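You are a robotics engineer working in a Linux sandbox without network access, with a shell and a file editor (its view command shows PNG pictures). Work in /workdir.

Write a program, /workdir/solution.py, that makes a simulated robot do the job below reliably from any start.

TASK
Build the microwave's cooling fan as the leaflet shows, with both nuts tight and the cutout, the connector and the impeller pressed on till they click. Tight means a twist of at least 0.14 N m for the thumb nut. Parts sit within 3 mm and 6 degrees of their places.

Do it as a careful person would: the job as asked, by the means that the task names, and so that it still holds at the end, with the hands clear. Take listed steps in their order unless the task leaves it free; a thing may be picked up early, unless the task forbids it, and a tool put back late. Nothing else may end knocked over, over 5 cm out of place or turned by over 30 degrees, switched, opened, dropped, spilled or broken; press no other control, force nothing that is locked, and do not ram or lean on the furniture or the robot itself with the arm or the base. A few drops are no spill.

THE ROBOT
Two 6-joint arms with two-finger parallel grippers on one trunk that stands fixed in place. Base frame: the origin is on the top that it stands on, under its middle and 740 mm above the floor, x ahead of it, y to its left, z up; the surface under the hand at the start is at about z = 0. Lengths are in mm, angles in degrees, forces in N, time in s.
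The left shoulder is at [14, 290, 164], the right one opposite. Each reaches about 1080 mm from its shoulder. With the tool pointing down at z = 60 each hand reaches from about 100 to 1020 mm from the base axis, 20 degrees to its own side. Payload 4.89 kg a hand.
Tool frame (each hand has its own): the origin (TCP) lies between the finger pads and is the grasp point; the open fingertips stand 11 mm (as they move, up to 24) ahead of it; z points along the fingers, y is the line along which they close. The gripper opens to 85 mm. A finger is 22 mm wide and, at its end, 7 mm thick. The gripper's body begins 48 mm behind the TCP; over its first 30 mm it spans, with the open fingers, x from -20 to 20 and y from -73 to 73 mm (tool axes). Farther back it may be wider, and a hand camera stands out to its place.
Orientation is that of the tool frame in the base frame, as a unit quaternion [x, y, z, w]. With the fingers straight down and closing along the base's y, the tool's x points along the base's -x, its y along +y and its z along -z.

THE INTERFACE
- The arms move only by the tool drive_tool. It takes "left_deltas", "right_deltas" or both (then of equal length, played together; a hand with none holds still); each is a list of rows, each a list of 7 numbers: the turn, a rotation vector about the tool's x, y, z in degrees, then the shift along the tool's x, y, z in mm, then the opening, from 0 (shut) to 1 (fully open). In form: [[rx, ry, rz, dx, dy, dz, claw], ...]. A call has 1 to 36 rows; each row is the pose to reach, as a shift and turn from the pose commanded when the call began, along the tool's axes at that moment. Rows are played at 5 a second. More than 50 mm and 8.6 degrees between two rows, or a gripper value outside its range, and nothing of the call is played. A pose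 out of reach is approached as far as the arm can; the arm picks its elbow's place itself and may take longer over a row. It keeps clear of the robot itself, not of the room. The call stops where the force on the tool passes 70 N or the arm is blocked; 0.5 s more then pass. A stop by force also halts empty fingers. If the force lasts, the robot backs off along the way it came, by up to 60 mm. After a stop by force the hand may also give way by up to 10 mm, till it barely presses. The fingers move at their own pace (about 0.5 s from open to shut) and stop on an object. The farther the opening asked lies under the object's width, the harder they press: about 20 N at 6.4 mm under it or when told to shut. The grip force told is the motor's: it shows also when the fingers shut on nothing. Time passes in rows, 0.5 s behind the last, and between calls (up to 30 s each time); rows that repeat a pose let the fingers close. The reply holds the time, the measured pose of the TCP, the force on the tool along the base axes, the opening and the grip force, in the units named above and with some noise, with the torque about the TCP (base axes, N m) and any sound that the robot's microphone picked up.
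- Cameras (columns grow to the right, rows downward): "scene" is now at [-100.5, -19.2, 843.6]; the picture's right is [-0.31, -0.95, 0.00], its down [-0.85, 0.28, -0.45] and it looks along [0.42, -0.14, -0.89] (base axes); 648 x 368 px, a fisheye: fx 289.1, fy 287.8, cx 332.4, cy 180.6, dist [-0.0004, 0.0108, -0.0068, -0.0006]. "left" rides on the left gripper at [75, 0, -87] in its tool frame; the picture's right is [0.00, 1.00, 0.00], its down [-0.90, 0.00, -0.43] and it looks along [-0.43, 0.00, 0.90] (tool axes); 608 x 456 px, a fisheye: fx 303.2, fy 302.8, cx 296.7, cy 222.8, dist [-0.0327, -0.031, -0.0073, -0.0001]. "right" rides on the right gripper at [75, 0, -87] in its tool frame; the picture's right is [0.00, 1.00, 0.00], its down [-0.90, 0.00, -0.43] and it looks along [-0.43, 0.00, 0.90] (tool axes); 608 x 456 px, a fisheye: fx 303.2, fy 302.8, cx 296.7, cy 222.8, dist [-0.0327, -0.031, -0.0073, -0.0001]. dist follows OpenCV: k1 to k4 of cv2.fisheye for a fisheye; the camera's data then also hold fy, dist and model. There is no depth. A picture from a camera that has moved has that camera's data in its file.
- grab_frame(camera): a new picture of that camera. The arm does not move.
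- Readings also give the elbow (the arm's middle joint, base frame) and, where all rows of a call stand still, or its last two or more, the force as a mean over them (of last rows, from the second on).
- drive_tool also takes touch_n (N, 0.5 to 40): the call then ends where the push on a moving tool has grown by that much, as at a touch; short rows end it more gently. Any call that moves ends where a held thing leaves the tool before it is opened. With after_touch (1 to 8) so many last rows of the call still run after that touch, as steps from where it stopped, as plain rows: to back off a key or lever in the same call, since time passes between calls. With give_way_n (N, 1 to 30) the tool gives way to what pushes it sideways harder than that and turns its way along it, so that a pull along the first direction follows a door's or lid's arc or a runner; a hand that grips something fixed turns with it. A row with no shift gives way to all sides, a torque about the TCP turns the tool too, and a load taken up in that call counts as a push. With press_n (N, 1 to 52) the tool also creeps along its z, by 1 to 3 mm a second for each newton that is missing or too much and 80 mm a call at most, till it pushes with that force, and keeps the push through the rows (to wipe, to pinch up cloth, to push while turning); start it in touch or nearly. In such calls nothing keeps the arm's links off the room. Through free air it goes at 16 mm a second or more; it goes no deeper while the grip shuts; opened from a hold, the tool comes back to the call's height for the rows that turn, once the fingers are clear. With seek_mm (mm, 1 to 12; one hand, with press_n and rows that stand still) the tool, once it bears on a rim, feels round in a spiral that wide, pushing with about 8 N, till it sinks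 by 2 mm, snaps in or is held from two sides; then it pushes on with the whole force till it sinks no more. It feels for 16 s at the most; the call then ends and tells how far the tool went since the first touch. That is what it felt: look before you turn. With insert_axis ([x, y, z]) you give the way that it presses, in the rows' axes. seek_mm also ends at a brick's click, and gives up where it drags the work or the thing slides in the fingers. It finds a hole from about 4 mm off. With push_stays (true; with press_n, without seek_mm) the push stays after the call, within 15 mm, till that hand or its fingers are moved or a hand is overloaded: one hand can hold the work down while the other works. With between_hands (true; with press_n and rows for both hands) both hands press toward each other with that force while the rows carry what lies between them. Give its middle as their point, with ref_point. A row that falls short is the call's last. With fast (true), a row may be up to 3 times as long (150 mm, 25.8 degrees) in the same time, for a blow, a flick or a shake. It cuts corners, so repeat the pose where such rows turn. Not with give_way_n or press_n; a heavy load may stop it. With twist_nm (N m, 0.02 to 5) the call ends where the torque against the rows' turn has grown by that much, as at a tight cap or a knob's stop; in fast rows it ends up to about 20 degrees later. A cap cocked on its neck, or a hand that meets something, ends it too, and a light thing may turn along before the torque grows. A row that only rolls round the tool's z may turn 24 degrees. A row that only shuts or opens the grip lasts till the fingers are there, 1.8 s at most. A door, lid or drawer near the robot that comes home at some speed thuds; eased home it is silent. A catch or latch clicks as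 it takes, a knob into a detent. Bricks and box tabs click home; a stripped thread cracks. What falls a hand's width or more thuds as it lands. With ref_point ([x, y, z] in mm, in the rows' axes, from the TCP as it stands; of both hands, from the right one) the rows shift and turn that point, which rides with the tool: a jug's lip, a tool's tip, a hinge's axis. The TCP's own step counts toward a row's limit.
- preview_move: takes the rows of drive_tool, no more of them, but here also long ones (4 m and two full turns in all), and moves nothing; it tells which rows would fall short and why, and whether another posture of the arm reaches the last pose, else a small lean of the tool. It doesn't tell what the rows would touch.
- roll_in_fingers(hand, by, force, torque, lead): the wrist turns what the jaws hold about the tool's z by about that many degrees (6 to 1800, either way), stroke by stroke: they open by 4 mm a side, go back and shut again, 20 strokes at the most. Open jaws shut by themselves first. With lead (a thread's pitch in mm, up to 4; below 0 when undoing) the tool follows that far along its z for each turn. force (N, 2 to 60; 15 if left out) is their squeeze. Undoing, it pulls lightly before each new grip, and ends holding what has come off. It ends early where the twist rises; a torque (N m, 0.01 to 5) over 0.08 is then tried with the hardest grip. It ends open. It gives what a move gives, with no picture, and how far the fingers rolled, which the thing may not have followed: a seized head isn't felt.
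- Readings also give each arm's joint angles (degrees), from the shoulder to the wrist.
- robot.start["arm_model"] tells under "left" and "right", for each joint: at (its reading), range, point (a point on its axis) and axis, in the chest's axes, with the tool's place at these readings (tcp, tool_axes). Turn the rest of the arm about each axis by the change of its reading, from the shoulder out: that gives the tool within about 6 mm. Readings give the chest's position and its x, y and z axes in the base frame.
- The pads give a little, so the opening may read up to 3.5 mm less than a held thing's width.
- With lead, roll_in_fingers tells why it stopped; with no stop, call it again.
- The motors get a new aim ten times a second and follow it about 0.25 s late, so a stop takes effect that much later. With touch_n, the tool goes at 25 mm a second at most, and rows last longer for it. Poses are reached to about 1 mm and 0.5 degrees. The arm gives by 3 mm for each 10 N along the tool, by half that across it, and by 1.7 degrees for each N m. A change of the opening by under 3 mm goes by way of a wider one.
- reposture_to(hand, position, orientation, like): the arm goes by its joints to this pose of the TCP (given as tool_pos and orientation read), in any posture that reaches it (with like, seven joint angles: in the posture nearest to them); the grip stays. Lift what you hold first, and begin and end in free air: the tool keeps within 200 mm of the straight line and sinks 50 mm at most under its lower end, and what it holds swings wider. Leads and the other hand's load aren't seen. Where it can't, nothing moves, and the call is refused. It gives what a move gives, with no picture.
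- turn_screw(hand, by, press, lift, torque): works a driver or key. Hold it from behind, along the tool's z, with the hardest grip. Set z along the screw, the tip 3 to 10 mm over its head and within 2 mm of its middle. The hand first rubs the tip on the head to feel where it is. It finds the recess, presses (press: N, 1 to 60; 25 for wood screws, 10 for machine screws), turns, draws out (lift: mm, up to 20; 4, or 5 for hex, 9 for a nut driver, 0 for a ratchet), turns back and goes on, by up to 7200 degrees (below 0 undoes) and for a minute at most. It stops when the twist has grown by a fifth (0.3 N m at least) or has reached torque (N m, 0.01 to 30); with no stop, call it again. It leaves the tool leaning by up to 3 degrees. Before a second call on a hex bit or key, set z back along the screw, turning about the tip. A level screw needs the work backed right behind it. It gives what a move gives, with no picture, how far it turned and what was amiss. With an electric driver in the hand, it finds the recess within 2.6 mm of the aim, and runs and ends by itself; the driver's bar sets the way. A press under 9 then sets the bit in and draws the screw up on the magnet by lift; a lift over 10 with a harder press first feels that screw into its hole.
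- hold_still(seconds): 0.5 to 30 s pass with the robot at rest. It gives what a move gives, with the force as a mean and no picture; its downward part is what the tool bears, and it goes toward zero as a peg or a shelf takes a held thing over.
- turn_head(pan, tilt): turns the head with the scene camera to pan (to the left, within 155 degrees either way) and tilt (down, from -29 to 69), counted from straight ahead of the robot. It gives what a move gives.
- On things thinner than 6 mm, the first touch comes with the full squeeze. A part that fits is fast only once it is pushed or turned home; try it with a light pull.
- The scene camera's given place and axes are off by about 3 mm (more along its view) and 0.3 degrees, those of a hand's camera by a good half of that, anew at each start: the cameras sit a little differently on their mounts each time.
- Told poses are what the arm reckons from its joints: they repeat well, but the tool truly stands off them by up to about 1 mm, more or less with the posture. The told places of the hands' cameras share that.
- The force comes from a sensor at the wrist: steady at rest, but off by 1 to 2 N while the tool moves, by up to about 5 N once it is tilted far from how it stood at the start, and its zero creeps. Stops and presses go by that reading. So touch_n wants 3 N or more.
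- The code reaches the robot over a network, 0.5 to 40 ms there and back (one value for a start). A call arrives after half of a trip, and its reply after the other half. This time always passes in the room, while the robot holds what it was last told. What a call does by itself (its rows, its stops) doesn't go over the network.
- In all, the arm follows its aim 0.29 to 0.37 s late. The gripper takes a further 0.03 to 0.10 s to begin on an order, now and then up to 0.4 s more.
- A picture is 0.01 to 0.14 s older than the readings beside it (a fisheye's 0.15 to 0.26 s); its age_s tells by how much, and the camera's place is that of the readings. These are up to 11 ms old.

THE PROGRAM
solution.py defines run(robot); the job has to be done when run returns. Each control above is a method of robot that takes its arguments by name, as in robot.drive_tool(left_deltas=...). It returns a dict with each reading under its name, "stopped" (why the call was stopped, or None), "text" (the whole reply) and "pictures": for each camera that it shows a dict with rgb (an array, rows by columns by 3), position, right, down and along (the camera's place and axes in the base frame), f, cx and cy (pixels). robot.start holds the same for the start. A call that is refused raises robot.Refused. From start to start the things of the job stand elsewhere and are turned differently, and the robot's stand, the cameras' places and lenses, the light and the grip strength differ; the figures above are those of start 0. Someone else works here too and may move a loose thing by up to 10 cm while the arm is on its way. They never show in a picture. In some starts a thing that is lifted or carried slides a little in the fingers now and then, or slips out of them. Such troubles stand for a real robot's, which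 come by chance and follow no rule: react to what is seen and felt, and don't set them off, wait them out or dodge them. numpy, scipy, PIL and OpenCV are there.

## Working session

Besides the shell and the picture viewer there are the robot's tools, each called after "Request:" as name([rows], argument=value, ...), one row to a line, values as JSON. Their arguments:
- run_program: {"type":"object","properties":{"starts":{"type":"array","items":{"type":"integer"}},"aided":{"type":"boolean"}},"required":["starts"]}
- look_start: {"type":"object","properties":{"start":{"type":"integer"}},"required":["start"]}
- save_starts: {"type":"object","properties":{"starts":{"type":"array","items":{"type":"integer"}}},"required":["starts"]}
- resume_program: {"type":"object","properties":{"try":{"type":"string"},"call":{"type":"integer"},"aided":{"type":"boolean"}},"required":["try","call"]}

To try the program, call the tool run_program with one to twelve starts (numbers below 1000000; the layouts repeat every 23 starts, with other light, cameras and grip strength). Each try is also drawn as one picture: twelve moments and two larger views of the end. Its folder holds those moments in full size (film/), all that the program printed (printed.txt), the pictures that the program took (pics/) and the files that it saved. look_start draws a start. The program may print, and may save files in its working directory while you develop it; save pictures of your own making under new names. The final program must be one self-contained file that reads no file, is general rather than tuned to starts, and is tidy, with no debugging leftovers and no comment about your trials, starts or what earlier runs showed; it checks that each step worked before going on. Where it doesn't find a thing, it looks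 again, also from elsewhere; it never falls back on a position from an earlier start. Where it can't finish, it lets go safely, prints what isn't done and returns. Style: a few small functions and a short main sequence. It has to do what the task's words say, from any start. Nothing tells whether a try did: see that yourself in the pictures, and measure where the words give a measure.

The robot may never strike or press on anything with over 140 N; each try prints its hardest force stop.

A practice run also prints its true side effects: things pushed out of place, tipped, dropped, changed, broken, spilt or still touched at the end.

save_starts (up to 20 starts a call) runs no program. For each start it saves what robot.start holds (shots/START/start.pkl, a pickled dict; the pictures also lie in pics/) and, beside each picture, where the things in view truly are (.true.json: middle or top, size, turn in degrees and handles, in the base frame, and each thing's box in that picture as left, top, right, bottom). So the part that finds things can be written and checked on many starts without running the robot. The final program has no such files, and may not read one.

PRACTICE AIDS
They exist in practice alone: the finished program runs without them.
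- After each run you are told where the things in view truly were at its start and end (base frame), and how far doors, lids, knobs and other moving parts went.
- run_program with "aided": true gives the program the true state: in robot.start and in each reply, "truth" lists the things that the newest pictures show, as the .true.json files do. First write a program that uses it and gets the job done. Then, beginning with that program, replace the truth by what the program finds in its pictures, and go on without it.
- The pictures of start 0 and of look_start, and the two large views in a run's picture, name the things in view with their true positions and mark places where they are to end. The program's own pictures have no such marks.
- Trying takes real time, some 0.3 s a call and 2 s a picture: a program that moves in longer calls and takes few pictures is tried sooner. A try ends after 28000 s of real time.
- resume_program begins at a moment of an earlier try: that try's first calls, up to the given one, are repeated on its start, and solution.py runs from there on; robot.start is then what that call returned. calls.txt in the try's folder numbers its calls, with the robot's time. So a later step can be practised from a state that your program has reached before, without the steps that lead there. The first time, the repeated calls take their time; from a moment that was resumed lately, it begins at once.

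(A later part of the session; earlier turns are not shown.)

```bash
cd /workdir; cat src/f_plan.py src/g_bench.py
```

```text
# ---------------------------------------------------------------- choosing a grasp

Plan = collections.namedtuple("Plan", "cost hand part hold width opening pick seat")
LEANS = (0, 15, -15, 30, -30, 45, -45, 60, -60)


def grasp(point, yaw, width, lean):
    """The tool's pose in the part's frame. A leaning finger takes the part with its lower corner."""
    aside = 7 * np.clip(lean / 30, -1, 1)
    lift = (11 - abs(aside)) * abs(np.sin(np.radians(lean)))
    return (shifted(pose(point, yaw), z=lift) @ pose(turn=(0, lean, 0)) @ pose((-aside, 0, 0))
            @ DOWN @ pose((0, 0, -fingertip(width))))


def strain(hand, tool):
    """What it costs the arm to stand at this pose; infinite if it cannot."""
    _, reach, _, roll, *lean = hand.stance(tool)
    gap = hand.gap(tool)
    if tool[2, 2] > -0.45 or norm(tool[:2, 3] - hand.foot * (1, -1)) < 320 or gap < 106 or not 200 < reach < 800 or abs(roll) > 160:
        return np.inf
    return abs(roll) / 100 + norm(lean) / 5 + max(reach - 450, 0) / 50 + max(250 - reach, 0) / 10 + max(130 - gap, 0) / 2


def rated(hand, places, hold, opening, relief):
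    """Those of a part's poses at which the hand can hold it so, the best first: cost, the wrist's turn, pose."""
    places = [(cost, hand.stance(T @ hold), T) for T in places if (cost := strain(hand, T @ hold)) < np.inf]
    rooms = relief.room([T @ hold for *_, T in places], opening) if places else []
    good = [(cost + 16 / room, stance[0] + stance[3], T) for room, (cost, stance, T) in zip(rooms, places)
            if room and hand.shoulder_clears(stance[0], relief) and relief.depth(hand.forearm(T @ hold), 14) < -8]
    return sorted(good, key=lambda entry: entry[0])


def plans(hand, part, seats, relief, exact):
    """Ways for the hand to take the part and to set it on one of the seats, as far as the relief leaves room."""
    found, kind = [], part.kind
    places = [part.T @ spin for spin in kind.spins]
    if not kind.period and tilt_of(part.T) < 1:
        places = [pose(part.T[:3, 3], bearing(part.T[:2, 3] - hand.foot)) @ spin for spin in kind.spins]
    for (point, yaw, width, cost, rough, most), lean in itertools.product(kind.grips, LEANS):
        if abs(lean) > most or exact and (rough or abs(lean) > kind.lean):
            continue
        hold = grasp(point, yaw, width, lean)
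        openings = [min((rough or width) + spare, 85) for spare in (13, 6)]
        picks = [(price + extra + 15 * part.failures(T @ hold), turn, T @ hold, opening)
                 for opening, extra in zip(openings, (0, 6)) for price, turn, T in rated(hand, places, hold, opening, relief)]
        puts = rated(hand, [seat @ spin for seat in seats for spin in kind.spins], hold, width + 7, relief) if picks else []
        for price, turn, pick, opening in picks if puts else []:
            more, seat = min(((more + abs(end - turn) / 90, T) for more, end, T in puts), key=lambda pair: pair[0])
            found.append(Plan(cost + price + more, hand, part, hold, width, opening, pick, seat))
    return found


def alike(a, b):
    turn = inv(a.pick) @ b.pick
    return a.hand is b.hand and a.part is b.part and turn[2, 2] > 0.985 and turn[0, 0] > 0.7


def lookouts(plan, relief):
    """Two poses on the way to a part from which the hand's camera sees it."""
    roll = plan.hand.stance(plan.pick)[3]
    return [plan.hand.above(plan.pick @ pose((0, 0, -back), turn), relief) for back, turn in ((60, np.copysign(60, roll)), (25, 0))]


def feasible(plan, relief):
    """Whether the arm can follow the plan, with some reach to spare."""
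    hand, (far, near) = plan.hand, lookouts(plan, relief)
    inward = (*hand.foot, 0) - plan.pick[:3, 3] * (1, 1, 0)
    spare = shifted(plan.pick, *(4 * inward / norm(inward) - (0, 0, 2)))
    there, back = hand.route(hand.tool, far, relief), hand.route(plan.pick, plan.seat @ plan.hold, relief)
    return hand.can_reach(thinned(there, 16) + [near, plan.pick, spare] + thinned(back, 16))
# ---------------------------------------------------------------- what is known of the table

# Places from which the left hand surveys the table (x, y, z, yaw); the right hand's are their mirror images.
SURVEYS = [[(390, 690, 280, 150), (330, 590, 280, 100), (420, 400, 260, 0), (420, 110, 260, 0), (220, 110, 260, 10), (270, 240, 260, 100)],
           [(385, 690, 300, 120), (330, 600, 300, 20), (400, 300, 260, 90), (400, 40, 260, 90), (210, 70, 260, 90), (290, 280, 260, -20)]]


class Bench:
    """The hands, the base and the leaflet, the loose and the built parts, and whatever else lies about."""

    def __init__(self, robot):
        self.hands = [Hand(robot, "left"), Hand(robot, "right")]
        self.surveys = itertools.cycle(SURVEYS)
        self.base = self.leaflet = self.covered = None
        self.loose, self.built, self.fixed, self.clutter = [], [], [], []
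        self.upset = set()  # the kinds of which a part may have fallen over

    def relief(self, without=None, clutter=True, axis=None):
        """What the hand has to keep clear of, but for one part, and for a stud or shaft that runs along the axis."""
        parts = [part.cloud for part in self.loose + self.built if part is not without]
        points = np.vstack([np.zeros((1, 3)), *self.fixed, *parts, *self.clutter * clutter])
        return Relief(points if axis is None else points[norm(points[:, :2] - axis[:2, 3], axis=1) > 4])

    def park(self, hand):
        if norm(hand.tool[:3, 3] - hand.home[:3, 3]) > 20:
            hand.travel(hand.home, self.relief())

    def use(self, hand):
        """Gets the other arm out of this hand's way."""
        self.park(self.hands[hand is self.hands[0]])
        return hand

    def views_from(self, hand, poses):
        self.use(hand).aim, relief = 85, self.relief()
        return [hand.look_from(T, relief) for T in poses]

    def survey(self):
        """Each hand's views of its half of the table, from other places than the last time."""
        places = next(self.surveys)
        return [self.views_from(hand, [pose((x, y * hand.side, z), yaw * hand.side) @ DOWN for x, y, z, yaw in places])
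                for hand in self.hands]

    def round_base(self, hand):
        """Views of the base from four sides."""
        x, y, _ = self.base[:3, 3]
        heading = hand.stance(pose((x, y, 0)) @ DOWN)[0]
        return self.views_from(hand, [pose((x, y, z), heading + roll) @ DOWN
                                      for roll, z in ((135, 165), (45, 185), (-45, 165), (-135, 185))])

    def calibrate(self, hand):
        """Learns where this hand finds the base, and how its camera sits."""
        hand.base, correction, share = fit_mount(self.base, self.round_base(hand))
        hand.mount = hand.mount @ correction
        return share > 0.55

    def get_ready(self):
        """Finds the base, the leaflet and the parts."""
        for _ in range(3):
            rounds = self.survey()
            (self.base, share), self.leaflet = find_fixture(sum(rounds, [])), find_leaflet(sum(rounds, []))
            self.fixed = [apply(self.base, FIXTURE.cloud), apply(self.leaflet, LEAFLET.cloud)]
            if share > 0.3 and all(self.calibrate(hand) for hand in self.hands[::-1]):
                self.base = self.hands[0].base
                self.fixed[0] = apply(self.base, FIXTURE.cloud)
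                return self.take_stock(rounds)
        raise Trouble("the base was not found")

    def chart(self, views, window=TABLE):
        """A map of these views, without the things that are known to stand there."""
        chart = Map(views, window)
        behind, aside, _ = np.moveaxis(apply(inv(self.leaflet), chart.grid), -1, 0)
        chart.allowed = ((behind < 0) | (abs(aside) > 225)) & (abs(chart.grid - (310, self.base[1, 3], 0)) < (310, 630, 1)).all(-1)
        for cloud in [self.fixed[1]] + [post.cloud for post in POSTS] + [part.cloud for part in self.built + self.loose]:
            chart.hide(cloud)
        return chart

    def parts(self, kind):
        return [part for part in self.loose if part.kind.upright is kind]

    def missing(self):
        known = collections.Counter(part.kind.upright for part in self.loose + self.built)
        return {kind: kind.count - known[kind] for kind in KINDS}

    def take_stock(self, rounds):
        """Finds all loose parts anew in the views of a survey."""
        for hand, views in zip(self.hands, rounds):
            for view in views:
                view.camera = view.told @ hand.mount
        self.loose = []
        chart = self.chart(sum(rounds, []))
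        self.covered = chart.patches(THING, 0)
        self.loose = identify(chart, self.missing(), self.fixed[0], self.upset)
        self.clutter = [chart.patches(THING, 5), chart.patches(WOOD, 11)]

    def search_near(self, point):
        """Looks round this point for the parts that are missing."""
        hand = self.hands[int(point[1] < 0)]
        heading, reach, *_ = hand.stance(pose(point) @ DOWN)
        poses = [hand.tool_at([heading, np.clip(reach, 260, 420), 480, roll, 0, 0, 0]) for roll in (70, 0, -70)]
        chart = self.chart(self.views_from(hand, poses), np.repeat(point[:2], 2) + (-230, 230, -230, 230))
        self.loose += identify(chart, self.missing(), self.fixed[0], self.upset)

    def search_base(self, kind):
        """Looks for a part that has dropped on the base."""
        middle = self.base[:2, 3]
        chart = self.chart(self.round_base(self.hands[int(middle[1] < 0)]), np.repeat(middle, 2) + (-110, 110, -110, 110))
        chart.allowed = (abs(apply(inv(self.base), chart.grid) - (-6, 0, 0)) < (80, 84, 1)).all(-1)
        chart.hide(apply(self.base, np.vstack([BASE.points, FITTINGS])))
        solid = KDTree(np.vstack([apply(self.base, FITTINGS)] + [part.cloud for part in self.built + self.loose]))
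        found = [part for part in candidates(kind, chart, 1, self.upset, on_base=True) if solid.query(part.cloud)[0].mean() > 6]
        self.loose += [part for part in distinct(found)[:1] if part.score > 1]

    def find_again(self, part):
        """Looks for a part that went astray; tells whether one more of its kind has been found."""
        kind = part.kind.upright
        wanted = self.missing()[kind]
        self.upset.add(kind)
        if wanted:
            self.search_near(part.middle)
        if wanted and self.missing()[kind] == wanted and norm(part.middle - self.base[:3, 3]) < 260:
            self.search_base(kind)
        return self.missing()[kind] < wanted

    def free_seats(self, part, flip=True):
        """Poses in which the part could be put on bare mat, well within reach and not far from where it is.
        A fallen part is flipped, or else turned so that it can be flipped from there."""
        spots = np.mgrid[220:461:20, -360:361:20, :1].reshape(3, -1).T
        taken = np.vstack([self.covered, *self.fixed] + [other.cloud for other in self.loose])
        gaps = KDTree(taken[:, :2]).query(spots[:, :2])[0] - part.kind.shape.size / 2
        reaches = norm(abs(spots[:, :2]) - self.hands[0].foot, axis=1)
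        costs = 10 * (55 - gaps).clip(0) + 5 * (310 - reaches).clip(0) + norm(spots - part.middle, axis=1)
        spot, kind = spots[costs.argmin()], part.kind
        if kind is kind.upright:
            return [pose(spot, yaw) @ kind.put for yaw in range(0, kind.period or 1, 30)]
        facing = pose(spot, bearing(spot[:2] - self.hands[int(spot[1] < 0)].foot))
        return [pose(spot, yaw) @ kind.put for yaw in range(0, 360, 30)] if flip else [facing]
```

```bash
cd /workdir; cat src/h_work.py; cat dev.py dev2.py mk.sh lg.sh
```

```text
# ---------------------------------------------------------------- taking a part


def choose(bench, parts, seats, exact):
    """The best plan for taking one of the parts to one of the seats that an arm can follow, if there is any."""
    relief, refused = bench.relief(), []
    for clutter in (True, False):
        options = [plan for part in parts for room in [bench.relief(part, clutter, seats[0])]
                   for hand in bench.hands for plan in plans(hand, part, seats, room, exact)]
        for plan in sorted(options, key=lambda plan: plan.cost):
            if len(refused) < 20 and not any(alike(plan, other) for other in refused):
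                bench.use(plan.hand).aim = plan.opening
                if feasible(plan, relief):
                    return plan
                refused.append(plan)
    return None


def inspect(bench, plan):
    """Looks at the part twice on the way to it and corrects its pose; returns how that has changed."""
    hand, part, relief = plan.hand, plan.part, bench.relief()
    views = [hand.look_from(T, relief) for T in lookouts(plan, relief)]
    seen = recognise(part.kind, part.T, views, bench.upset)
    if share_met(seen.kind.shape, seen.T, views[1]) < 0.25:
        bench.loose.remove(part)
        raise Lost(part, "is not where it was")
    if seen.kind is not part.kind:
        part.kind, part.T = seen.kind, seen.T
        raise Trouble(f"a {part.kind.name} lies otherwise than it seemed")
    T = min((seen.T @ spin for spin in part.kind.spins), key=lambda new: norm(turn_of(inv(new) @ part.T)))
    change, part.T = T @ inv(part.T), T
    return change


def grab(bench, plan, pick):
    """Goes down over the part, shuts the fingers on it and lifts it a little."""
    hand, part, near = plan.hand, plan.part, pick @ pose((0, 0, -25))
    hand.move(shifted(near, *(max(hand.tool[2, 3] - near[2, 3], 0) * hand.up(near))))
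    hand.drive(through([hand.tool, near, pick], 5), touch_n=6)
    if norm(hand.tool[:3, 3] - pick[:3, 3]) < 2.5:
        hand.grip(0)
        if -min(2.3, plan.width / 2) < hand.opening - plan.width < 2.3:
            hand.load = Part(part.kind, inv(hand.tool) @ pick @ inv(plan.hold), width=plan.width)
            bench.loose.remove(part)
            hand.move(shifted(hand.tool, *(15 * hand.up(hand.tool))), step=8)
            return hand.check_load()
        hand.grip(plan.opening)
    hand.move(near, step=8)
    part.failed.append(pick)
    raise Trouble(f"the fingers did not get hold of a {part.kind.name}")


def take(bench, parts, seats, exact):
    """Picks up one of the parts so that it can go on one of the seats; returns the plan, or None if there is none."""
    for _ in range(3):
        plan = choose(bench, parts, seats, exact)
        if plan is None:
            return None
        pick = inspect(bench, plan) @ plan.pick
        if norm(turn_of(inv(plan.pick) @ pick)) < 12 and bench.relief(plan.part, False).room([pick], plan.opening)[0]:
            grab(bench, plan, pick)
            return plan
    raise Trouble(f"no sure grasp was found for a {parts[0].kind.name}")


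# ---------------------------------------------------------------- moving a part aside

def lower(hand, seat, below=3):
    """Lets the load down till it touches; returns how high it then stands over its seat."""
    if hand.move(shifted(seat, z=-below) @ inv(hand.load.T), step=4, touch_n=5):
        hand.press(4)
    hand.check_load()
    return height(hand, seat)


def height(hand, seat):
    return (inv(seat) @ hand.tool @ hand.load.T)[2, 3]


def set_down(bench, hand, seats=()):
    """Sets the load down on one of the seats, or else on a free spot. A part that had fallen is then looked at anew."""
    load, relief = hand.load, bench.relief()
    part = Part(load.kind, hand.tool @ load.T)
    for group in (seats, bench.free_seats(part), bench.free_seats(part, flip=False)):
        places = [seat @ spin for seat in group for spin in load.kind.spins]
        for _, _, seat in rated(hand, places, inv(load.T), load.width + 7, relief)[:6]:
            if hand.can_reach(hand.route(hand.tool, seat @ inv(load.T), relief)):
                hand.carry(shifted(seat, z=15) @ inv(load.T), relief)
                lower(hand, seat, 10)
                hand.let_go(load.width)
                if load.kind is load.kind.upright:
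                    return bench.loose.append(Part(load.kind, seat, moved=True))
                return bench.search_near(seat[:3, 3])
    raise Trouble(f"there is no free spot for a {load.kind.name}")


def move_aside(bench, part):
    """Moves the part to a free spot; tells whether that could be done."""
    for flip in [True] + [False] * (part.kind is not part.kind.upright):
        plan = take(bench, [part], bench.free_seats(part, flip), exact=False)
        if plan:
            set_down(bench, plan.hand, [plan.seat])
            return True
    return False


def gap_between(part, cloud):
    return KDTree(cloud[:, :2]).query(part.cloud[:, :2])[0].min()


def make_way(bench, part):
    """Frees a part that cannot go straight to its seat: moves it aside, or else a neighbour."""
    near = [other for other in bench.loose if not other.moved and gap_between(other, part.cloud) < 50]
    if not any(move_aside(bench, other) for other in sorted(near, key=lambda other: norm(other.middle - part.middle))):
        bench.loose.remove(part)
        raise Lost(part, "cannot be reached")


def clear_base(bench):
    """Moves aside whatever lies where the fan is to stand."""
    for part in [part for part in bench.loose if gap_between(part, apply(bench.base, STATOR.cloud)) < 16]:
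        make_way(bench, part)


def search(bench, kind, round_):
    """Looks over the whole table for a missing part; if it stays missing, also under the large ones."""
    bench.take_stock(bench.survey())
    if not bench.parts(kind):
        bench.search_base(kind)
    lids = bench.parts(stator) + bench.parts(impeller)
    if lids and not bench.parts(kind):
        lid = lids[round_ % len(lids)]
        place = lid.middle
        if move_aside(bench, lid):
            bench.search_near(place)


# ---------------------------------------------------------------- fitting a part

def fit_load(hand, view, slide):
    """Fits the load to the view as if it had slid down by so much; returns how likely that is, the share met, the pose."""
    load, start = hand.load, shifted(hand.tool @ hand.load.T, z=-slide)
    pivot = inv(load.T) @ pose((0, 0, fingertip(hand.opening) - 4))
    T, share = fit(load.kind.shape, start, [view], (1.5, 1, 0.1, 0.5, 1, 2 * bool(load.kind.period)), pivot=pivot)
    sideways = (inv(start @ pivot) @ T @ pivot)[0, 3]
    return share - 0.04 * sideways ** 2 - 0.12 * bool(slide), share, T


def sight(bench, hand):
    """Measures the load and the base in one picture."""
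    view, load = hand.look(), hand.load
    slides = range(0, 11 if hand.opening > 0.6 * load.width else 37, 2)
    _, share, T = max((fit_load(hand, view, slide) for slide in slides), key=lambda entry: entry[0])
    if share > 0.3:
        load.T = inv(hand.tool) @ T
    covers = [(part.kind.shape, part.T) for part in bench.built + [Part(load.kind, T)] if part.kind.large]
    return fit(BASE, hand.base, [view], (1, 1, 0, 0, 0, 0.3), (3, 2, 1.5), covers)[0]


def insert(bench, hand, step, seat):
    """Carries the load over its seat (given in the base's frame) and lets it down, feeling for the way in."""
    hand.carry(shifted(hand.base @ seat, z=step.entry + 12) @ inv(hand.load.T), bench.relief())
    for _ in range(3):
        goal = sight(bench, hand) @ seat
        above = min(height(hand, goal) - 6, step.entry + 4)
        for _ in range(2):
            hand.move(shifted(goal, z=above) @ inv(hand.load.T), touch_n=8)
        lower(hand, goal)
        for options in ({}, {"seek_mm": 4}):
            if height(hand, goal) > 2.5 and not hand.clicked:
                hand.press(7, **options)
                hand.check_load()
        if height(hand, goal) < 2.5 or hand.clicked:
            return
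        hand.move(shifted(hand.tool, z=12), step=5)
    raise Trouble(f"{step.name} does not go on")


def click(hand):
    """Presses the load on till it clicks."""
    for force in (15, 22, 26):
        if not hand.clicked:
            hand.press(force)
    if not hand.clicked:
        raise Trouble(f"the {hand.load.kind.name} has not clicked")


def roll_to(hand, roll, opening, **options):
    """Rolls the tool about its own axis to this roll of the wrist; tells whether it got there."""
    turn = hand.stance(hand.tool)[3] - roll
    count = int(abs(turn) / 23.5) + 1
    return hand.drive([hand.tool] + [hand.tool @ pose(yaw=turn * k / count) for k in range(count + 1)], opening, **options)


def twist(hand, torque, by):
    """Tightens the nut between the fingers, which begin and end clear of the shaft; tells whether the torque was reached."""
    roll = wrap(yaw_of(hand.base) + 125 - hand.stance(hand.tool)[0] - 40, 180) + 40
    roll_to(hand, roll, NUT_OPEN)
    reply = hand.note(hand.robot.roll_in_fingers(hand=hand.name, by=by, force=30, torque=torque))
    return "torque" in str(reply["stopped"])


NUT_OPEN, NUT_SHUT, PITCH = 27, 16.5, 0.8


def tighten(hand):
    """Runs the nut down its stud, stroke by stroke, and tightens it."""
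    axis, turned = hand.tool @ hand.load.T, 0
    heading, level = hand.stance(hand.tool)[0], hand.tool[2, 3]
    for _ in range(16):
        start = hand.stance(hand.tool)[3]
        free = roll_to(hand, -150, NUT_SHUT, twist_nm=0.07)
        hand.check_load()
        turned += start - hand.stance(hand.tool)[3]
        if not free and turned > 1400 and (twist(hand, 0.17, 70) or twist(hand, 0.17, 70)):
            twist(hand, 0.22, 40)
            return
        roll_to(hand, 150, NUT_OPEN)
        hand.move(pose((*axis[:2, 3], level - min(PITCH * turned / 360, 5)), heading + 150) @ DOWN)
    loose = Part(nut, axis)
    hand.let_go(hand.load.width)
    raise Lost(loose, "does not get tight")


def confirm(bench, hand, part):
    """Tells whether a picture shows the part on its seat; if not, the hand looks from two more sides."""
    covers = [(other.kind.shape, other.T) for other in bench.built if other is not part]
    for roll in (None, 50, -50):
        if roll:
            hand.aim = 85
            T = pose(part.middle + (0, 0, 40), hand.stance(hand.tool)[0] + roll) @ DOWN
            hand.travel(hand.above(T, bench.relief()), bench.relief())
        if fit(part.kind.shape, part.T, [hand.look()], (1.5, 1.5, 0, 0, 0, 1), (4, 3, 2, 1.5), covers)[1] > 0.46:
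            return True
    return False


# ---------------------------------------------------------------- the leaflet's steps

# Each step: its name, the part, its seat in the base's frame, the height over the seat at which the part
# meets its guide, and what makes it fast.
Step = collections.namedtuple("Step", "name kind seat entry fasten", defaults=[None])
STEPS = [Step("the lower bridge", bridge, (0, 0, 20), 63),
         Step("the lower bush", bush, (0, 0, 23), 5),
         Step("the lower left spacer", spacer, (0, 30, 28), 55),
         Step("the lower right spacer", spacer, (0, -30, 28), 55),
         Step("the stator", stator, (0, 0, 40), 43),
         Step("the rotor", rotor, (0, 0, 22), 18),
         Step("the upper left spacer", spacer, (0, 30, 56), 27),
         Step("the upper right spacer", spacer, (0, -30, 56), 27),
         Step("the upper bridge", bridge, (0, 0, 68), 30),
         Step("the upper bush", bush, (0, 0, 71), 27),
         Step("the left thumb nut", nut, (0, 30, 81), 2, tighten),
         Step("the right thumb nut", nut, (0, -30, 81), 2, tighten),
         Step("the connector", connector, (41, -11.5, 64), 4, click),
         Step("the cutout", cutout, (41, 11.5, 64), 4, click),
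         Step("the impeller", impeller, (0, 0, 86), 12, click),
         Step("the shroud", shroud, (0, 0, 20), 100)]


def attempt(bench, step, round_):
    """One go at a step, or at what has to be done first; tells whether the step is now done."""
    clear_base(bench)
    parts = bench.parts(step.kind)
    if not parts:
        return search(bench, step.kind, round_)
    plan = take(bench, parts, [bench.base @ pose(step.seat)], exact=True)
    if plan is None:
        return make_way(bench, parts[round_ % len(parts)])
    hand, seat = plan.hand, inv(bench.base) @ plan.seat
    hand.clicked = False
    insert(bench, hand, step, seat)
    if step.fasten:
        step.fasten(hand)
    hand.let_go(plan.width)
    part = Part(step.kind, shifted(hand.base @ seat, z=-5 * (step.fasten is tighten)))
    bench.built.append(part)
    if not confirm(bench, hand, part):
        bench.built.remove(part)
        if bench.find_again(part):
            raise Trouble(f"{step.name} has come off")
        bench.built.append(part)
    return True


def recover(bench, trouble, anew):
    """Frees the hands and looks for a part that went astray, or at the whole table anew."""
    print(f"{trouble}; trying again")
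    for hand in bench.hands:
        if hand.load:
            set_down(bench, hand)
    if anew:
        bench.take_stock(bench.survey())
    if isinstance(trouble, Lost):
        bench.find_again(trouble.part)


def assemble(bench, step):
    trouble, count = None, 0
    for round_ in range(14):
        try:
            if trouble:
                recover(bench, trouble, anew=count % 4 == 0)
            trouble = None
            if attempt(bench, step, round_):
                return
        except Trouble as new:
            trouble, count = new, count + 1
            bench.upset.add(step.kind)
    raise trouble or Trouble(f"no {step.kind.name} could be taken")


def withdraw(bench):
    """Sets down what is still held and takes the hands clear."""
    for hand in bench.hands:
        with contextlib.suppress(Trouble, hand.robot.Refused):
            if hand.load:
                set_down(bench, hand)
        with contextlib.suppress(Trouble, hand.robot.Refused):
            bench.park(hand)


def run(robot):
    bench, steps = Bench(robot), list(STEPS)
    try:
        bench.get_ready()
        while steps:
            assemble(bench, steps[0])
            print(f"{steps.pop(0).name} is on")
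    except (Trouble, robot.Refused) as trouble:
        print(f"Stopped: {trouble}. Not done: {', '.join(step.name for step in steps)}.")
    withdraw(bench)
import pickle, os, time
np.set_printoptions(precision=2,suppress=True,linewidth=170)
def extra(rep): return ' / '.join(l for l in rep['text'].split('\n') if not l.startswith(('time','left_','right_','chest','head','left joints','right joints')))
def ps(T): return f"{T[:3,3]} yaw {yaw_of(T):.1f} lean {turn_of(pose(yaw=-yaw_of(T))@T@(DOWN if T[2,2]<0 else np.eye(4)))[:2]}"
_k=[0]
def show(tag,shape,T,views,S=300,covers=()):
    ims=[]
    for v in views:
        eye=apply(inv(T),v.camera[:3,3]); P,_=shape.edges(eye); uv=v.pixels(apply(T,P[~shape.hides(P,eye)]))
        lo=uv.min(0); hi=uv.max(0); sz=(hi-lo).max()*1.2+24; lo=(lo+hi)/2-sz/2; k=S/sz
        M=np.array([[k,0,-lo[0]*k],[0,k,-lo[1]*k]])
        im=cv2.warpAffine(v.image.clip(0,255).astype(np.uint8),M,(S,S),flags=cv2.INTER_CUBIC)
        for p,ok in zip(uv,v.sees(uv)): cv2.circle(im,tuple(((p-lo)*k*8).astype(int).tolist()),5,(0,255,255) if ok else (255,0,255),-1,shift=3)
        im=im[::-1,::-1].copy(); cv2.putText(im,tag,(3,14),0,.45,(255,255,0)); ims.append(im)
    os.makedirs('fits',exist_ok=True); _k[0]+=1
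    cv2.imwrite(f'fits/{_k[0]:03d}_{tag.split()[0]}.png',np.hstack(ims)[:,:,::-1])
BYNAME={k.name:k for k in KINDS}
def from_truth(t):
    k=BYNAME[t['name']]; c=np.array(t['centre']); yaw=t['yaw']+90
    T=pose(c,yaw)
    if k is stator: T=T@pose(turn=(0,-t['tilt'],0))
    mid=(k.shape.points.min(0)+k.shape.points.max(0))/2
    if k is connector: mid[0]=0
    return Part(k,T@pose(-mid))
def middle_of(p):
    mid=(p.kind.shape.points.min(0)+p.kind.shape.points.max(0))/2
    if p.kind is connector: mid[0]=0
    return apply(p.T,mid)
# ---- development wrapper
import traceback, re
_log=open('log.txt','w',buffering=1); _R=[None]
def L(*a): print(f'{_R[0].n:4d} {_R[0].t:5.0f}',*a,file=_log)
class TooLong(BaseException): pass
LIMIT=1500
class Spy2:
    def __init__(s,r,n=0): s.r=r; s.start=r.start; s.Refused=r.Refused; s.n=n; s.t=r.start['time']; s.truth=r.start.get('truth',[]); s.last={}; s.seen=[]; s.pv=collections.Counter()
    def __getattr__(s,k):
        def f(**kw):
            if s.t>LIMIT: raise TooLong()
            rep=getattr(s.r,k)(**kw); s.n+=1; s.t=rep.get('time',s.t); s.last=rep
            if 'truth' in rep and k=='grab_frame': s.truth=rep['truth']; s.seen=s.seen[-9:]+[s.truth]
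            e=extra(rep) if k not in('grab_frame','preview_move') else ''
            if k=='preview_move' and 'every row' not in rep['text']:
                m=re.search(r'(left|right) hand would.*?\(row (\d+): ([^;(]*)',rep['text']); s.pv[m.group(1)[0]+':'+m.group(3)[-12:] if m else rep['text'][:80]]+=1
            elif s.pv: L('   PV',dict(s.pv)); s.pv.clear()
            for a,b in (("; the commanded pose now lies on the row's line, as far along as the tool got",''),('the force on the tool changed by as much as was asked','touch'),('; the commanded pose is now the measured one',''),('it sank and bears again, or is held from two sides','sank'),('tool went since the first touch','went')): e=e.replace(a,b)
            if e and not (e.endswith('touch') and '/' not in e and kw.get('touch_n')==5): L('   >',e[:300])
            return rep
        return f
def kn(k): return k.name.split()[-1]+('' if k is k.upright else '#%d'%k.upright.falls.index(k) if k in k.upright.falls else '#x')
def tru(part):
    c=[t for t in _R[0].truth if t['name']==part.kind.name]
    if not c: return ''
    m=middle_of(part); t=min(c,key=lambda t:norm(np.array(t['centre'])-m))
    return f"true-est {(t['centre']-m).round(1)} tilt {t['tilt']}"+(f" dyaw {wrap(t['yaw']+90-yaw_of(part.T),part.kind.period):.0f}" if part.kind.period else '')
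def p3(T): return f"{T[:3,3].round(1)} y{yaw_of(T):.0f} t{tilt_of(T@DOWN if T[2,2]<-.3 else T):.1f}"
def wrapf(name,after=None,before=None,owner=None):
    f=getattr(owner,name) if owner else globals()[name]
    def g(*a,**k):
        t0=time.process_time(); b=before(*a,**k) if before else None
        r=f(*a,**k)
        if after: after(r,b,time.process_time()-t0,*a,**k)
        return r
    setattr(owner,name,g) if owner else globals().__setitem__(name,g)
_views=[]
wrapf('look',lambda r,b,dt,h:(_views.append(r),_views.__delitem__(slice(0,-4))),owner=Hand)
_vi=View.__init__
def _vi2(s,picture,mount=np.eye(4),tool=None,opening=0): _vi(s,picture,mount,tool,opening); s.src=(picture,mount,tool,opening)
View.__init__=_vi2
def keep(tag,*o): os.makedirs('kept',exist_ok=True); pickle.dump(o,open(f'kept/{_R[0].n:04d}_{tag}.pkl','wb'))
def pp(parts): return [(p.kind.name,p.T) for p in parts]
wrapf('calibrate',lambda r,b,dt,s,h:(L('cal',h.name,r,'%.2f'%np.mean([share_met(BASE,h.base,v) for v in _views[-4:]]),p3(h.base),h.mount[:3,3].round(1),turn_of(h.mount).round(2)),keep('cal',[v.src for v in _views[-4:]],s.base)),owner=Bench)
wrapf('survey',lambda r,b,dt,s:keep('survey',[[v.src for v in vs] for vs in r],_R[0].seen),owner=Bench)
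def _stock(r,b,dt,s,rounds):
    L('stock %.0fs'%dt,' '.join(f'{p.kind.name.split()[-1]}({p.middle[0]:.0f},{p.middle[1]:.0f},{p.T[2,3]:.0f},t{tilt_of(p.T):.0f}|{p.score:.2f})' for p in s.loose),'MISSING',[k.name for k,n in s.missing().items() if n])
    keep('stock',[[v.src for v in vs] for vs in rounds],[h.mount for h in s.hands],s.base,s.leaflet,pp(s.built))
wrapf('take_stock',_stock,owner=Bench)
def _near(r,b,dt,s,point):
    L('near',np.round(point),[(kn(p.kind),p3(p.T),round(float(p.score),2),tru(p)) for p in s.loose[b:]],'TRUTH',[(t['centre'],t.get('tilt')) for t in _R[0].truth if t['name'] in BYNAME and s.missing()[BYNAME[t['name']]]and norm(np.array(t['centre'])-point)<260])
    keep('near',[v.src for v in _views[-3:]],point,s.base,s.leaflet,pp(s.built),pp(s.loose[:b]),_R[0].truth)
wrapf('search_near',_near,lambda s,p:len(s.loose),owner=Bench)
def _sb(r,b,dt,s,kind):
    L('onbase %.0fs'%dt,kind.name,[(kn(p.kind),p3(p.T),round(float(p.score),2),tru(p)) for p in s.loose[b:]],'TRUTH',[(t['centre'],t.get('tilt')) for t in _R[0].truth if t['name']==kind.name])
    keep('onbase',[v.src for v in _views[-4:]],kind.name,s.base,s.leaflet,pp(s.built),pp(s.loose[:b]),_R[0].truth)
wrapf('search_base',_sb,lambda s,k:len(s.loose),owner=Bench)
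wrapf('choose',lambda r,b,dt,*a:L('plan %.0fs'%dt,*(['none'] if r is None else [kn(r.part.kind),'%.1f'%r.cost,r.hand.name,'w',r.width,r.opening,p3(r.pick),'|',p3(r.seat@r.hold)])))
_insp=inspect
def inspect(bench,plan):
    T0=plan.part.T
    try: return _insp(bench,plan)
    finally:
        p=plan.part; L('seen',kn(p.kind),p3(p.T),'d',(p.T-T0)[:3,3].round(1),'sh %.2f %.2f'%tuple(share_met(p.kind.shape,p.T,v) for v in _views[-2:]),tru(p))
        show('seen',p.kind.shape,p.T,_views[-2:],200); keep('seen',[v.src for v in _views[-2:]],p.kind.name,T0,_R[0].truth)
wrapf('grip',lambda r,b,dt,h,o:L('shut',h.opening,p3(h.tool)) if o==0 else None,owner=Hand)
wrapf('grab',lambda r,b,dt,bench,plan,pick:None)
def _sight(r,b,dt,bench,h):
    p=Part(h.load.kind,h.tool@h.load.T); L('sight','d',(h.load.T-b)[:3,3].round(1),turn_of(h.load.T@inv(b)).round(1),'sh %.2f'%share_met(p.kind.shape,p.T,_views[-1]),'base',(r-h.base)[:2,3].round(1),tru(p))
    show('held',p.kind.shape,p.T,_views[-1:],200); keep('held',_views[-1].src,p.kind.name,b,h.base,pp(bench.built),_R[0].truth)
wrapf('sight',_sight,lambda bench,h:h.load.T)
wrapf('lower',lambda r,b,dt,h,seat,below=3:L('lower',(inv(seat)@h.tool@h.load.T)[:3,3].round(1)))
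wrapf('press',lambda r,b,dt,h,f,**k:L('press',f,h.tool[:3,3]-b,_R[0].last[h.name+'_wrist_force'],_R[0].last.get('heard')),lambda h,f,**k:h.tool[:3,3],owner=Hand)
wrapf('set_down',lambda r,b,dt,bench,h,*a:L('setdown',kn(bench.loose[-1].kind),p3(bench.loose[-1].T)))
def _conf(r,b,dt,bench,h,p):
    T,q=fit(p.kind.shape,p.T,_views[-1:],(1.5,1.5,0,0,0,1),(4,3,2,1.5),[(o.kind.shape,o.T) for o in bench.built[:-1]])
    L('confirm',r,'%.2f'%q,(T-p.T)[:2,3].round(1),tru(p)); show('put',p.kind.shape,p.T,_views[-1:],200); keep('put',_views[-1].src,p.kind.name,p.T,h.base,pp(bench.built[:-1]),_R[0].truth)
wrapf('confirm',_conf)
wrapf('feasible',lambda r,b,dt,p,rel:print(int(r),p.hand.name[0],p.part.kind.name.split()[-1],p.pick[:3,3].round(),p.hand.stance(p.pick).round(),'' if r else re.sub(r'(\d+, )+','',extra(_R[0].last))[24:110],file=_pv))
_pv=open('pv.txt','w',buffering=1); _T0=time.time(); cv2.setNumThreads(1)
def _rec(bench,t,anew): L('TROUBLE',t)
wrapf('recover',None,_rec)
def _asm(bench,step):
    L('=====',step.name)
    pickle.dump((STEPS.index(step),[(h.mount,h.base) for h in bench.hands],bench.base,bench.leaflet,bench.covered,bench.fixed,bench.clutter,pp(bench.loose),pp(bench.built)),open(f'st_{_R[0].n}.pkl','wb'))
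wrapf('assemble',None,_asm)
_run=run
def print(*a,**k):
    import builtins
    if 'file' in k: builtins.print(*a,**k)
    elif not str(a[0]).endswith('is on') and 'trying again' not in str(a[0]): builtins.print(*a,**k); L(*a)
def run(robot):
    global STEPS
    if robot.start['time']>.5:
        d,n=open('/workdir/resume.txt').read().split(); _R[0]=Spy2(robot,int(n))
        k,hs,*st,loose,built=pickle.load(open(f'/workdir/runs/{d}/st_{n}.pkl','rb')); ALL=STEPS
        def ready(b):
            for h,x in zip(b.hands,hs): h.mount,h.base=x
            b.base,b.leaflet,b.covered,b.fixed,b.clutter=st; b.loose,b.built=[[Part(BYNAME[n],T) for n,T in l] for l in (loose,built)]
        Bench.get_ready=ready; _a=assemble
        globals()['assemble']=lambda bench,step:_a(bench,step) if k<=STEPS.index(step)<END else None
    else:
        _R[0]=Spy2(robot); _a=assemble
        globals()['assemble']=lambda bench,step:_a(bench,step) if STEPS.index(step)<END else None
    try: _run(_R[0])
    except TooLong: print('too long')
    except Exception: L(traceback.format_exc()); raise
    L('END')
END=99
#!/bin/bash
cd /workdir; cat src/[a-y]_*.py "$@" > solution.py; python3 -m py_compile solution.py
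#!/bin/bash
# lg.sh run from to
awk -v a=$2 -v b=$3 '$1>=a && $1<=b' runs/$1/log.txt | sed -E 's/ +/ /g; s/\[ /[/g; s/true-est/te/; s/bearing |nylon |bronze |thumb |motor |thermal |fan //g; s/np.float32//g; s/stops so far[^/]*\/ //; s/\(the readings.*//' | grep -v "> stops so far" | cut -c1-${4:-170}
```

```bash
cd /workdir; ./lg.sh 029_start29 188 350 230
```

```text
 188 345 near [466. 154. 8.] [('bridge', '[465.8 153.9 -0. ] y131 t0.0', 1.46, '')] TRUTH []
 188 345 UPRIGHT 
 188 345 ===== nut
 188 345 -- topple
 193 353 PV {"r:robot's body": 3}
 193 353 plan 1s nut#x 22.9 right w 20 33 [127.8 81.2 30.8] y82 t45.0 | [220. -136.7 29.6] y90 t45.0
 200 366 seen nut#x [130.7 94.5 0. ] y0 t0.0 d [1.2 1.3 -0. ] sh 0.02 0.68 
 203 370 shut 20.0 [129.4 82.3 30.9] y83 t45.3
 208 378 lower [4.8 0.4 0.5]
 210 381 setdown bridge [465.8 153.9 -0. ] y131 t0.0
 220 393 near [220. -168. 25.] [('nut', '[222.8 -156.3 -0. ] y-0 t0.0', 1.29, '')] TRUTH []
 220 393 -- topple
 221 393 plan 1s nut#x 22.4 right w 20 33 [240.2 -156.8 27.6] y-2 t60.0 | [419.9 -180. 34.9] y-0 t30.0
 228 412 seen nut#x [223. -157.5 -0. ] y-0 t0.0 d [0.2 -1.2 0. ] sh 0.52 0.31 
 231 417 shut 15.2 [240.2 -158.7 27.6] y-2 t59.9
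 233 420 TROUBLE the fingers did not get hold of a nut
 233 420 -- set up
 234 420 plan 1s nut#x 23.6 right w 20 33 [238.4 -149.3 27.6] y28 t60.0 | [419.9 -180. 34.9] y-0 t30.0
 240 429 seen nut#0 [222. -157.2 -0. ] y88 t0.0 d [-1.1 0.3 -0. ] sh 0.73 0.60 
 240 429 TROUBLE a nut lies otherwise than it seemed
 240 429 -- set up
 241 429 plan 0s nut#0 27.2 right w 20 33 [222.3 -146.2 30.4] y-92 t30.0 | [422.8 -170. 24.5] y150 t60.0
 247 438 seen nut#0 [222.1 -157.6 -0. ] y90 t0.0 d [0.1 -0.4 0. ] sh 0.78 0.83 
 250 443 shut 21.2 [222.5 -146.5 30.4] y-91 t30.5
 255 455 lower [-2.6 -0.3 -0.2]
 267 471 near [449. -185. 14.] [('nut', '[440.2 -179.6 -0. ] y-0 t0.0', 1.53, '')] TRUTH []
 267 471 setdown nut [440.2 -179.6 -0. ] y-0 t0.0
 267 471 UPRIGHT 
 267 471 ===== cutout
 267 471 -- topple
 268 471 plan 0s cutout#x 23.2 right w 13 26 [316.5 -67.2 28.6] y7 t30.0 | [259.7 -140. 22.1] y-0 t60.0
 275 483 seen cutout#x [323.6 -66.8 0. ] y5 t0.0 d [1. -0.2 0. ] sh 0.81 0.85 
 278 488 shut 12.7 [317. -67. 28.5] y6 t30.0
 283 496 lower [0.6 0.6 0.7]
 285 498 setdown nut [440.2 -179.6 -0. ] y-0 t0.0
 295 512 near [231. -140. 25.] [('cutout#0', '[240.4 -138.2 -0. ] y-180 t0.0', 1.49, '')] TRUTH []
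 295 512 -- topple
 296 512 plan 0s cutout#x 22.8 right w 13 26 [252.7 -138.1 27. ] y0 t45.0 | [282. -120. 28.2] y-0 t45.0
 303 524 seen cutout#x [240.1 -138.2 0. ] y179 t0.0 d [-0.3 0. 0. ] sh 0.89 0.84 
 306 530 shut 13.3 [252.4 -138.3 27.1] y-1 t45.3
 311 538 lower [2.7 -0.4 -0.2]
 313 540 setdown nut [440.2 -179.6 -0. ] y-0 t0.0
 323 554 near [309. -120. 25.] [('cutout', '[300.2 -118.9 0. ] y2 t0.0', 1.45, '')] TRUTH []
 323 554 UPRIGHT 
 323 554 ===== connector
 323 554 -- topple
 324 554 plan 0s connector#x 24.1 right w 13 26 [370.6 -116.9 28.6] y-60 t30.0 | [240. -160. 22.1] y-0 t60.0
 331 565 seen connector#x [371.2 -125.7 -0. ] y-54 t0.0 d [-2.5 -3.5 -0. ] sh 0.78 0.60 
 331 565 plan 0s none
 331 565 NO TOPPLE
 341 581 near [375. -128. 17.] [('connector#1', '[369.1 -122.7 0. ] y126 t0.0', 1.45, '')] TRUTH []
 341 581 -- topple
 341 581 plan 0s none
 341 581 NO TOPPLE
 350 597 near [372. -123. 17.] [('connector', '[370.8 -124.9 0. ] y125 t0.0', 1.37, '')] TRUTH []
 350 597 UPRIGHT 
```

```bash
cd /workdir; ./lg.sh 029_start45 120 263 200 | grep -v setdown; echo; ./lg.sh 029_start41 64 121 200 | grep -v setdown
```

```text
 120 215 near [363. 345. 12.] [('spacer', '[359. 336.8 -0. ] y-0 t0.0', 1.58, 'te [-0. 1.2 0.2] tilt 180')] TRUTH []
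 120 215 UPRIGHT te [-0. 1.2 0.2] tilt 180
 120 215 ===== bush
 120 215 -- topple
 121 215 plan 1s bush#x 22.8 left w 14 27 [253.7 206.3 23.7] y24 t60.0 | [404.5 271.1 31.5] y30 t30.0
 128 225 seen bush#x [238.7 199.6 0. ] y0 t0.0 d [1.1 0.4 0. ] sh 0.96 0.95 te [-0.7 0.4 0.2] tilt 0
 131 230 shut 13.5 [255.2 207.2 23.7] y24 t60.4
 134 232 > stopped in row 5 (left hand): the held thing left the tool
 135 233 TROUBLE a bush has slipped from the fingers
 145 246 near [254. 197. 60.] [('bush#0', '[169.4 197.7 -0. ] y-29 t0.0', 1.35, 'te [0.6 0.3 0. ] tilt 90 dyaw -6')] TRUTH []
 145 246 -- set up
 146 246 plan 0s bush#0 19.3 left w 14 27 [184.8 189.3 23.5] y-29 t60.0 | [408.6 280. 34.6] y-0 t15.0
 153 257 seen bush#0 [171.1 197. -0. ] y-38 t0.0 d [1.7 -0.7 -0. ] sh 0.81 0.87 te [-1.1 1. 0. ] tilt 90 dyaw 3
 156 262 shut 14.0 [185.6 186.7 23.3] y-38 t59.9
 161 270 lower [-4.3 -0.3 -1.1]
 173 285 near [427. 280. 12.] [('bush', '[416.8 279.2 -0. ] y0 t0.0', 1.62, '')] TRUTH []
 173 285 UPRIGHT 
 173 285 ===== bridge
 173 285 -- topple
 174 285 plan 0s bridge#x 28.3 left w 25 38 [507.3 145.7 23.4] y87 t60.0 | [447.8 338.8 52.3] y60 t52.0
 181 296 seen bridge#x [506.5 131.4 -0. ] y-3 t0.0 d [0.1 2.8 0. ] sh 0.60 0.74 
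 184 301 shut 23.1 [507.3 148.5 23.4] y87 t60.4
 188 307 > stopped in row 2 (left hand): the held thing left the tool
 189 308 TROUBLE a bridge has slipped from the fingers
 199 321 near [460. 360. 76.] [('bridge#0', '[513.2 419.2 -0. ] y-88 t0.0', 1.39, '')] TRUTH []
 199 321 -- set up
 200 321 plan 0s bridge#0 28.2 left w 25 38 [512.6 434.3 23.2] y92 t60.0 | [440. 336.7 49.4] y90 t50.0
 207 353 seen bridge [512. 420.4 -0. ] y2 t0.0 d [-1.2 1.2 -0. ] sh 0.49 0.65 
 207 353 TROUBLE a bridge lies otherwise than it seemed
 207 353 UPRIGHT 
 207 353 ===== nut
 207 353 -- topple
 209 360 plan 1s nut#x 24.2 right w 20 33 [421.3 -214.1 30.8] y106 t45.0 | [428.3 -239.8 29.6] y120 t45.0
 216 370 seen nut#x [418. -202.2 0. ] y0 t0.0 d [0.1 0.3 0. ] sh 0.73 0.69 
 219 375 shut 20.0 [421.8 -213.3 31. ] y106 t44.9
 224 383 lower [3.8 -0.7 -0.2]
 236 398 near [444. -266. 25.] [('nut', '[436.3 -260.5 -0. ] y0 t0.0', 1.34, '')] TRUTH []
 236 398 -- topple
 237 398 plan 2s nut#x 23.7 right w 20 33 [434.2 -277.8 27.6] y-97 t60.0 | [422.6 -350. 34.9] y-30 t30.0
 244 416 seen nut#x [436.2 -259.9 -0. ] y-0 t0.0 d [-0. 0.7 -0. ] sh 0.47 0.42 
 247 420 shut 17.2 [434.5 -277.1 28.2] y-97 t60.2
 249 423 TROUBLE the fingers did not get hold of a nut
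 249 423 -- set up
 250 423 plan 2s nut#x 23.8 right w 20 33 [437.9 -271.8 30.8] y-82 t45.0 | [440. -336.7 29.6] y-90 t45.0
 256 432 seen nut#0 [439.6 -252.2 -0. ] y11 t0.0 d [3.4 7.6 0. ] sh 0.41 0.66 
 256 432 TROUBLE a nut lies otherwise than it seemed
 256 432 -- set up
 256 432 plan 0s none
 257 432 plan 0s nut#0 4.3 right w 20 33 [444.5 -251.3 28.1] y11 t0.0 | [444.9 -359.2 28.1] y9 t0.0
 263 440 seen nut [439.4 -254.9 0. ] y11 t0.0 d [-0.2 -2.7 0. ] sh 0.52 0.39 
 263 440 TROUBLE a nut lies otherwise than it seemed
 263 440 UPRIGHT 
 263 440 ===== cutout
 263 440 -- topple

 64 113 cal left True 0.77 [295.3 -120.6 -0. ] y-0 t0.0 [-1.4 1.8 -2.7] [-0.02 0. -0.01]
 64 113 stock 88s impeller(320,-377,10,t0|1.57) stator(189,66,3,t10|1.48) shroud(228,-636,-0,t0|1.15) bridge(289,284,0,t0|1.45) bridge(148,285,-0,t0|1.40) rotor(336,278,0,t0|1.37) spacer(517,273,0,t0|
 64 113 ===== spacer
 64 113 -- topple
 68 150 PV {"r:robot's body": 2}
 68 150 plan 2s spacer#x 24.3 left w 12 25 [126.4 -87.1 23.7] y66 t60.0 | [244.5 151.1 30.6] y30 t30.0
 75 163 seen spacer#x [120.3 -101.6 0. ] y-0 t0.0 d [1. 1.7 0. ] sh 0.72 0.75 te [-0.3 -0.4 0.2] tilt 0
 78 168 shut 0.0 [128. -85. 23.4] y67 t59.7
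 80 171 TROUBLE the fingers did not get hold of a spacer
 80 171 -- set up
 89 179 PV {"r:robot's body": 6, 'r:he other arm': 1}
 89 179 plan 2s spacer#x 25.0 right w 12 25 [103.7 -107.4 23.7] y-161 t60.0 | [260. 142.1 30.6] y90 t30.0
 97 195 seen spacer#x [120.3 -101.6 0. ] y-0 t0.0 d [0. 0. 0.] sh 0.04 0.06 te [-17.3 -33.4 0.2] tilt 0
 97 195 TROUBLE a spacer is not where it was
 107 209 near [120. -102. 6.] [('spacer', '[103.2 -135.8 -0. ] y0 t0.0', 1.61, 'te [-0.2 0.8 0.2] tilt 0')] TRUTH []
 107 209 UPRIGHT te [-0.2 0.8 0.2] tilt 0
 107 209 ===== bush
 107 209 -- topple
 111 216 plan 1s none
 111 216 NO TOPPLE
 112 218 PV {"l:robot's body": 3}
 121 233 near [146. 159. 12.] [('bush', '[146.7 158.8 -0. ] y-0 t0.0', 1.58, 'te [-0.7 0.2 0.2] tilt 0')] TRUTH []
 121 233 UPRIGHT te [-0.7 0.2 0.2] tilt 0
 121 233 ===== bridge
 121 233 -- topple
 121 233 plan 0s none
 121 233 NO TOPPLE
```

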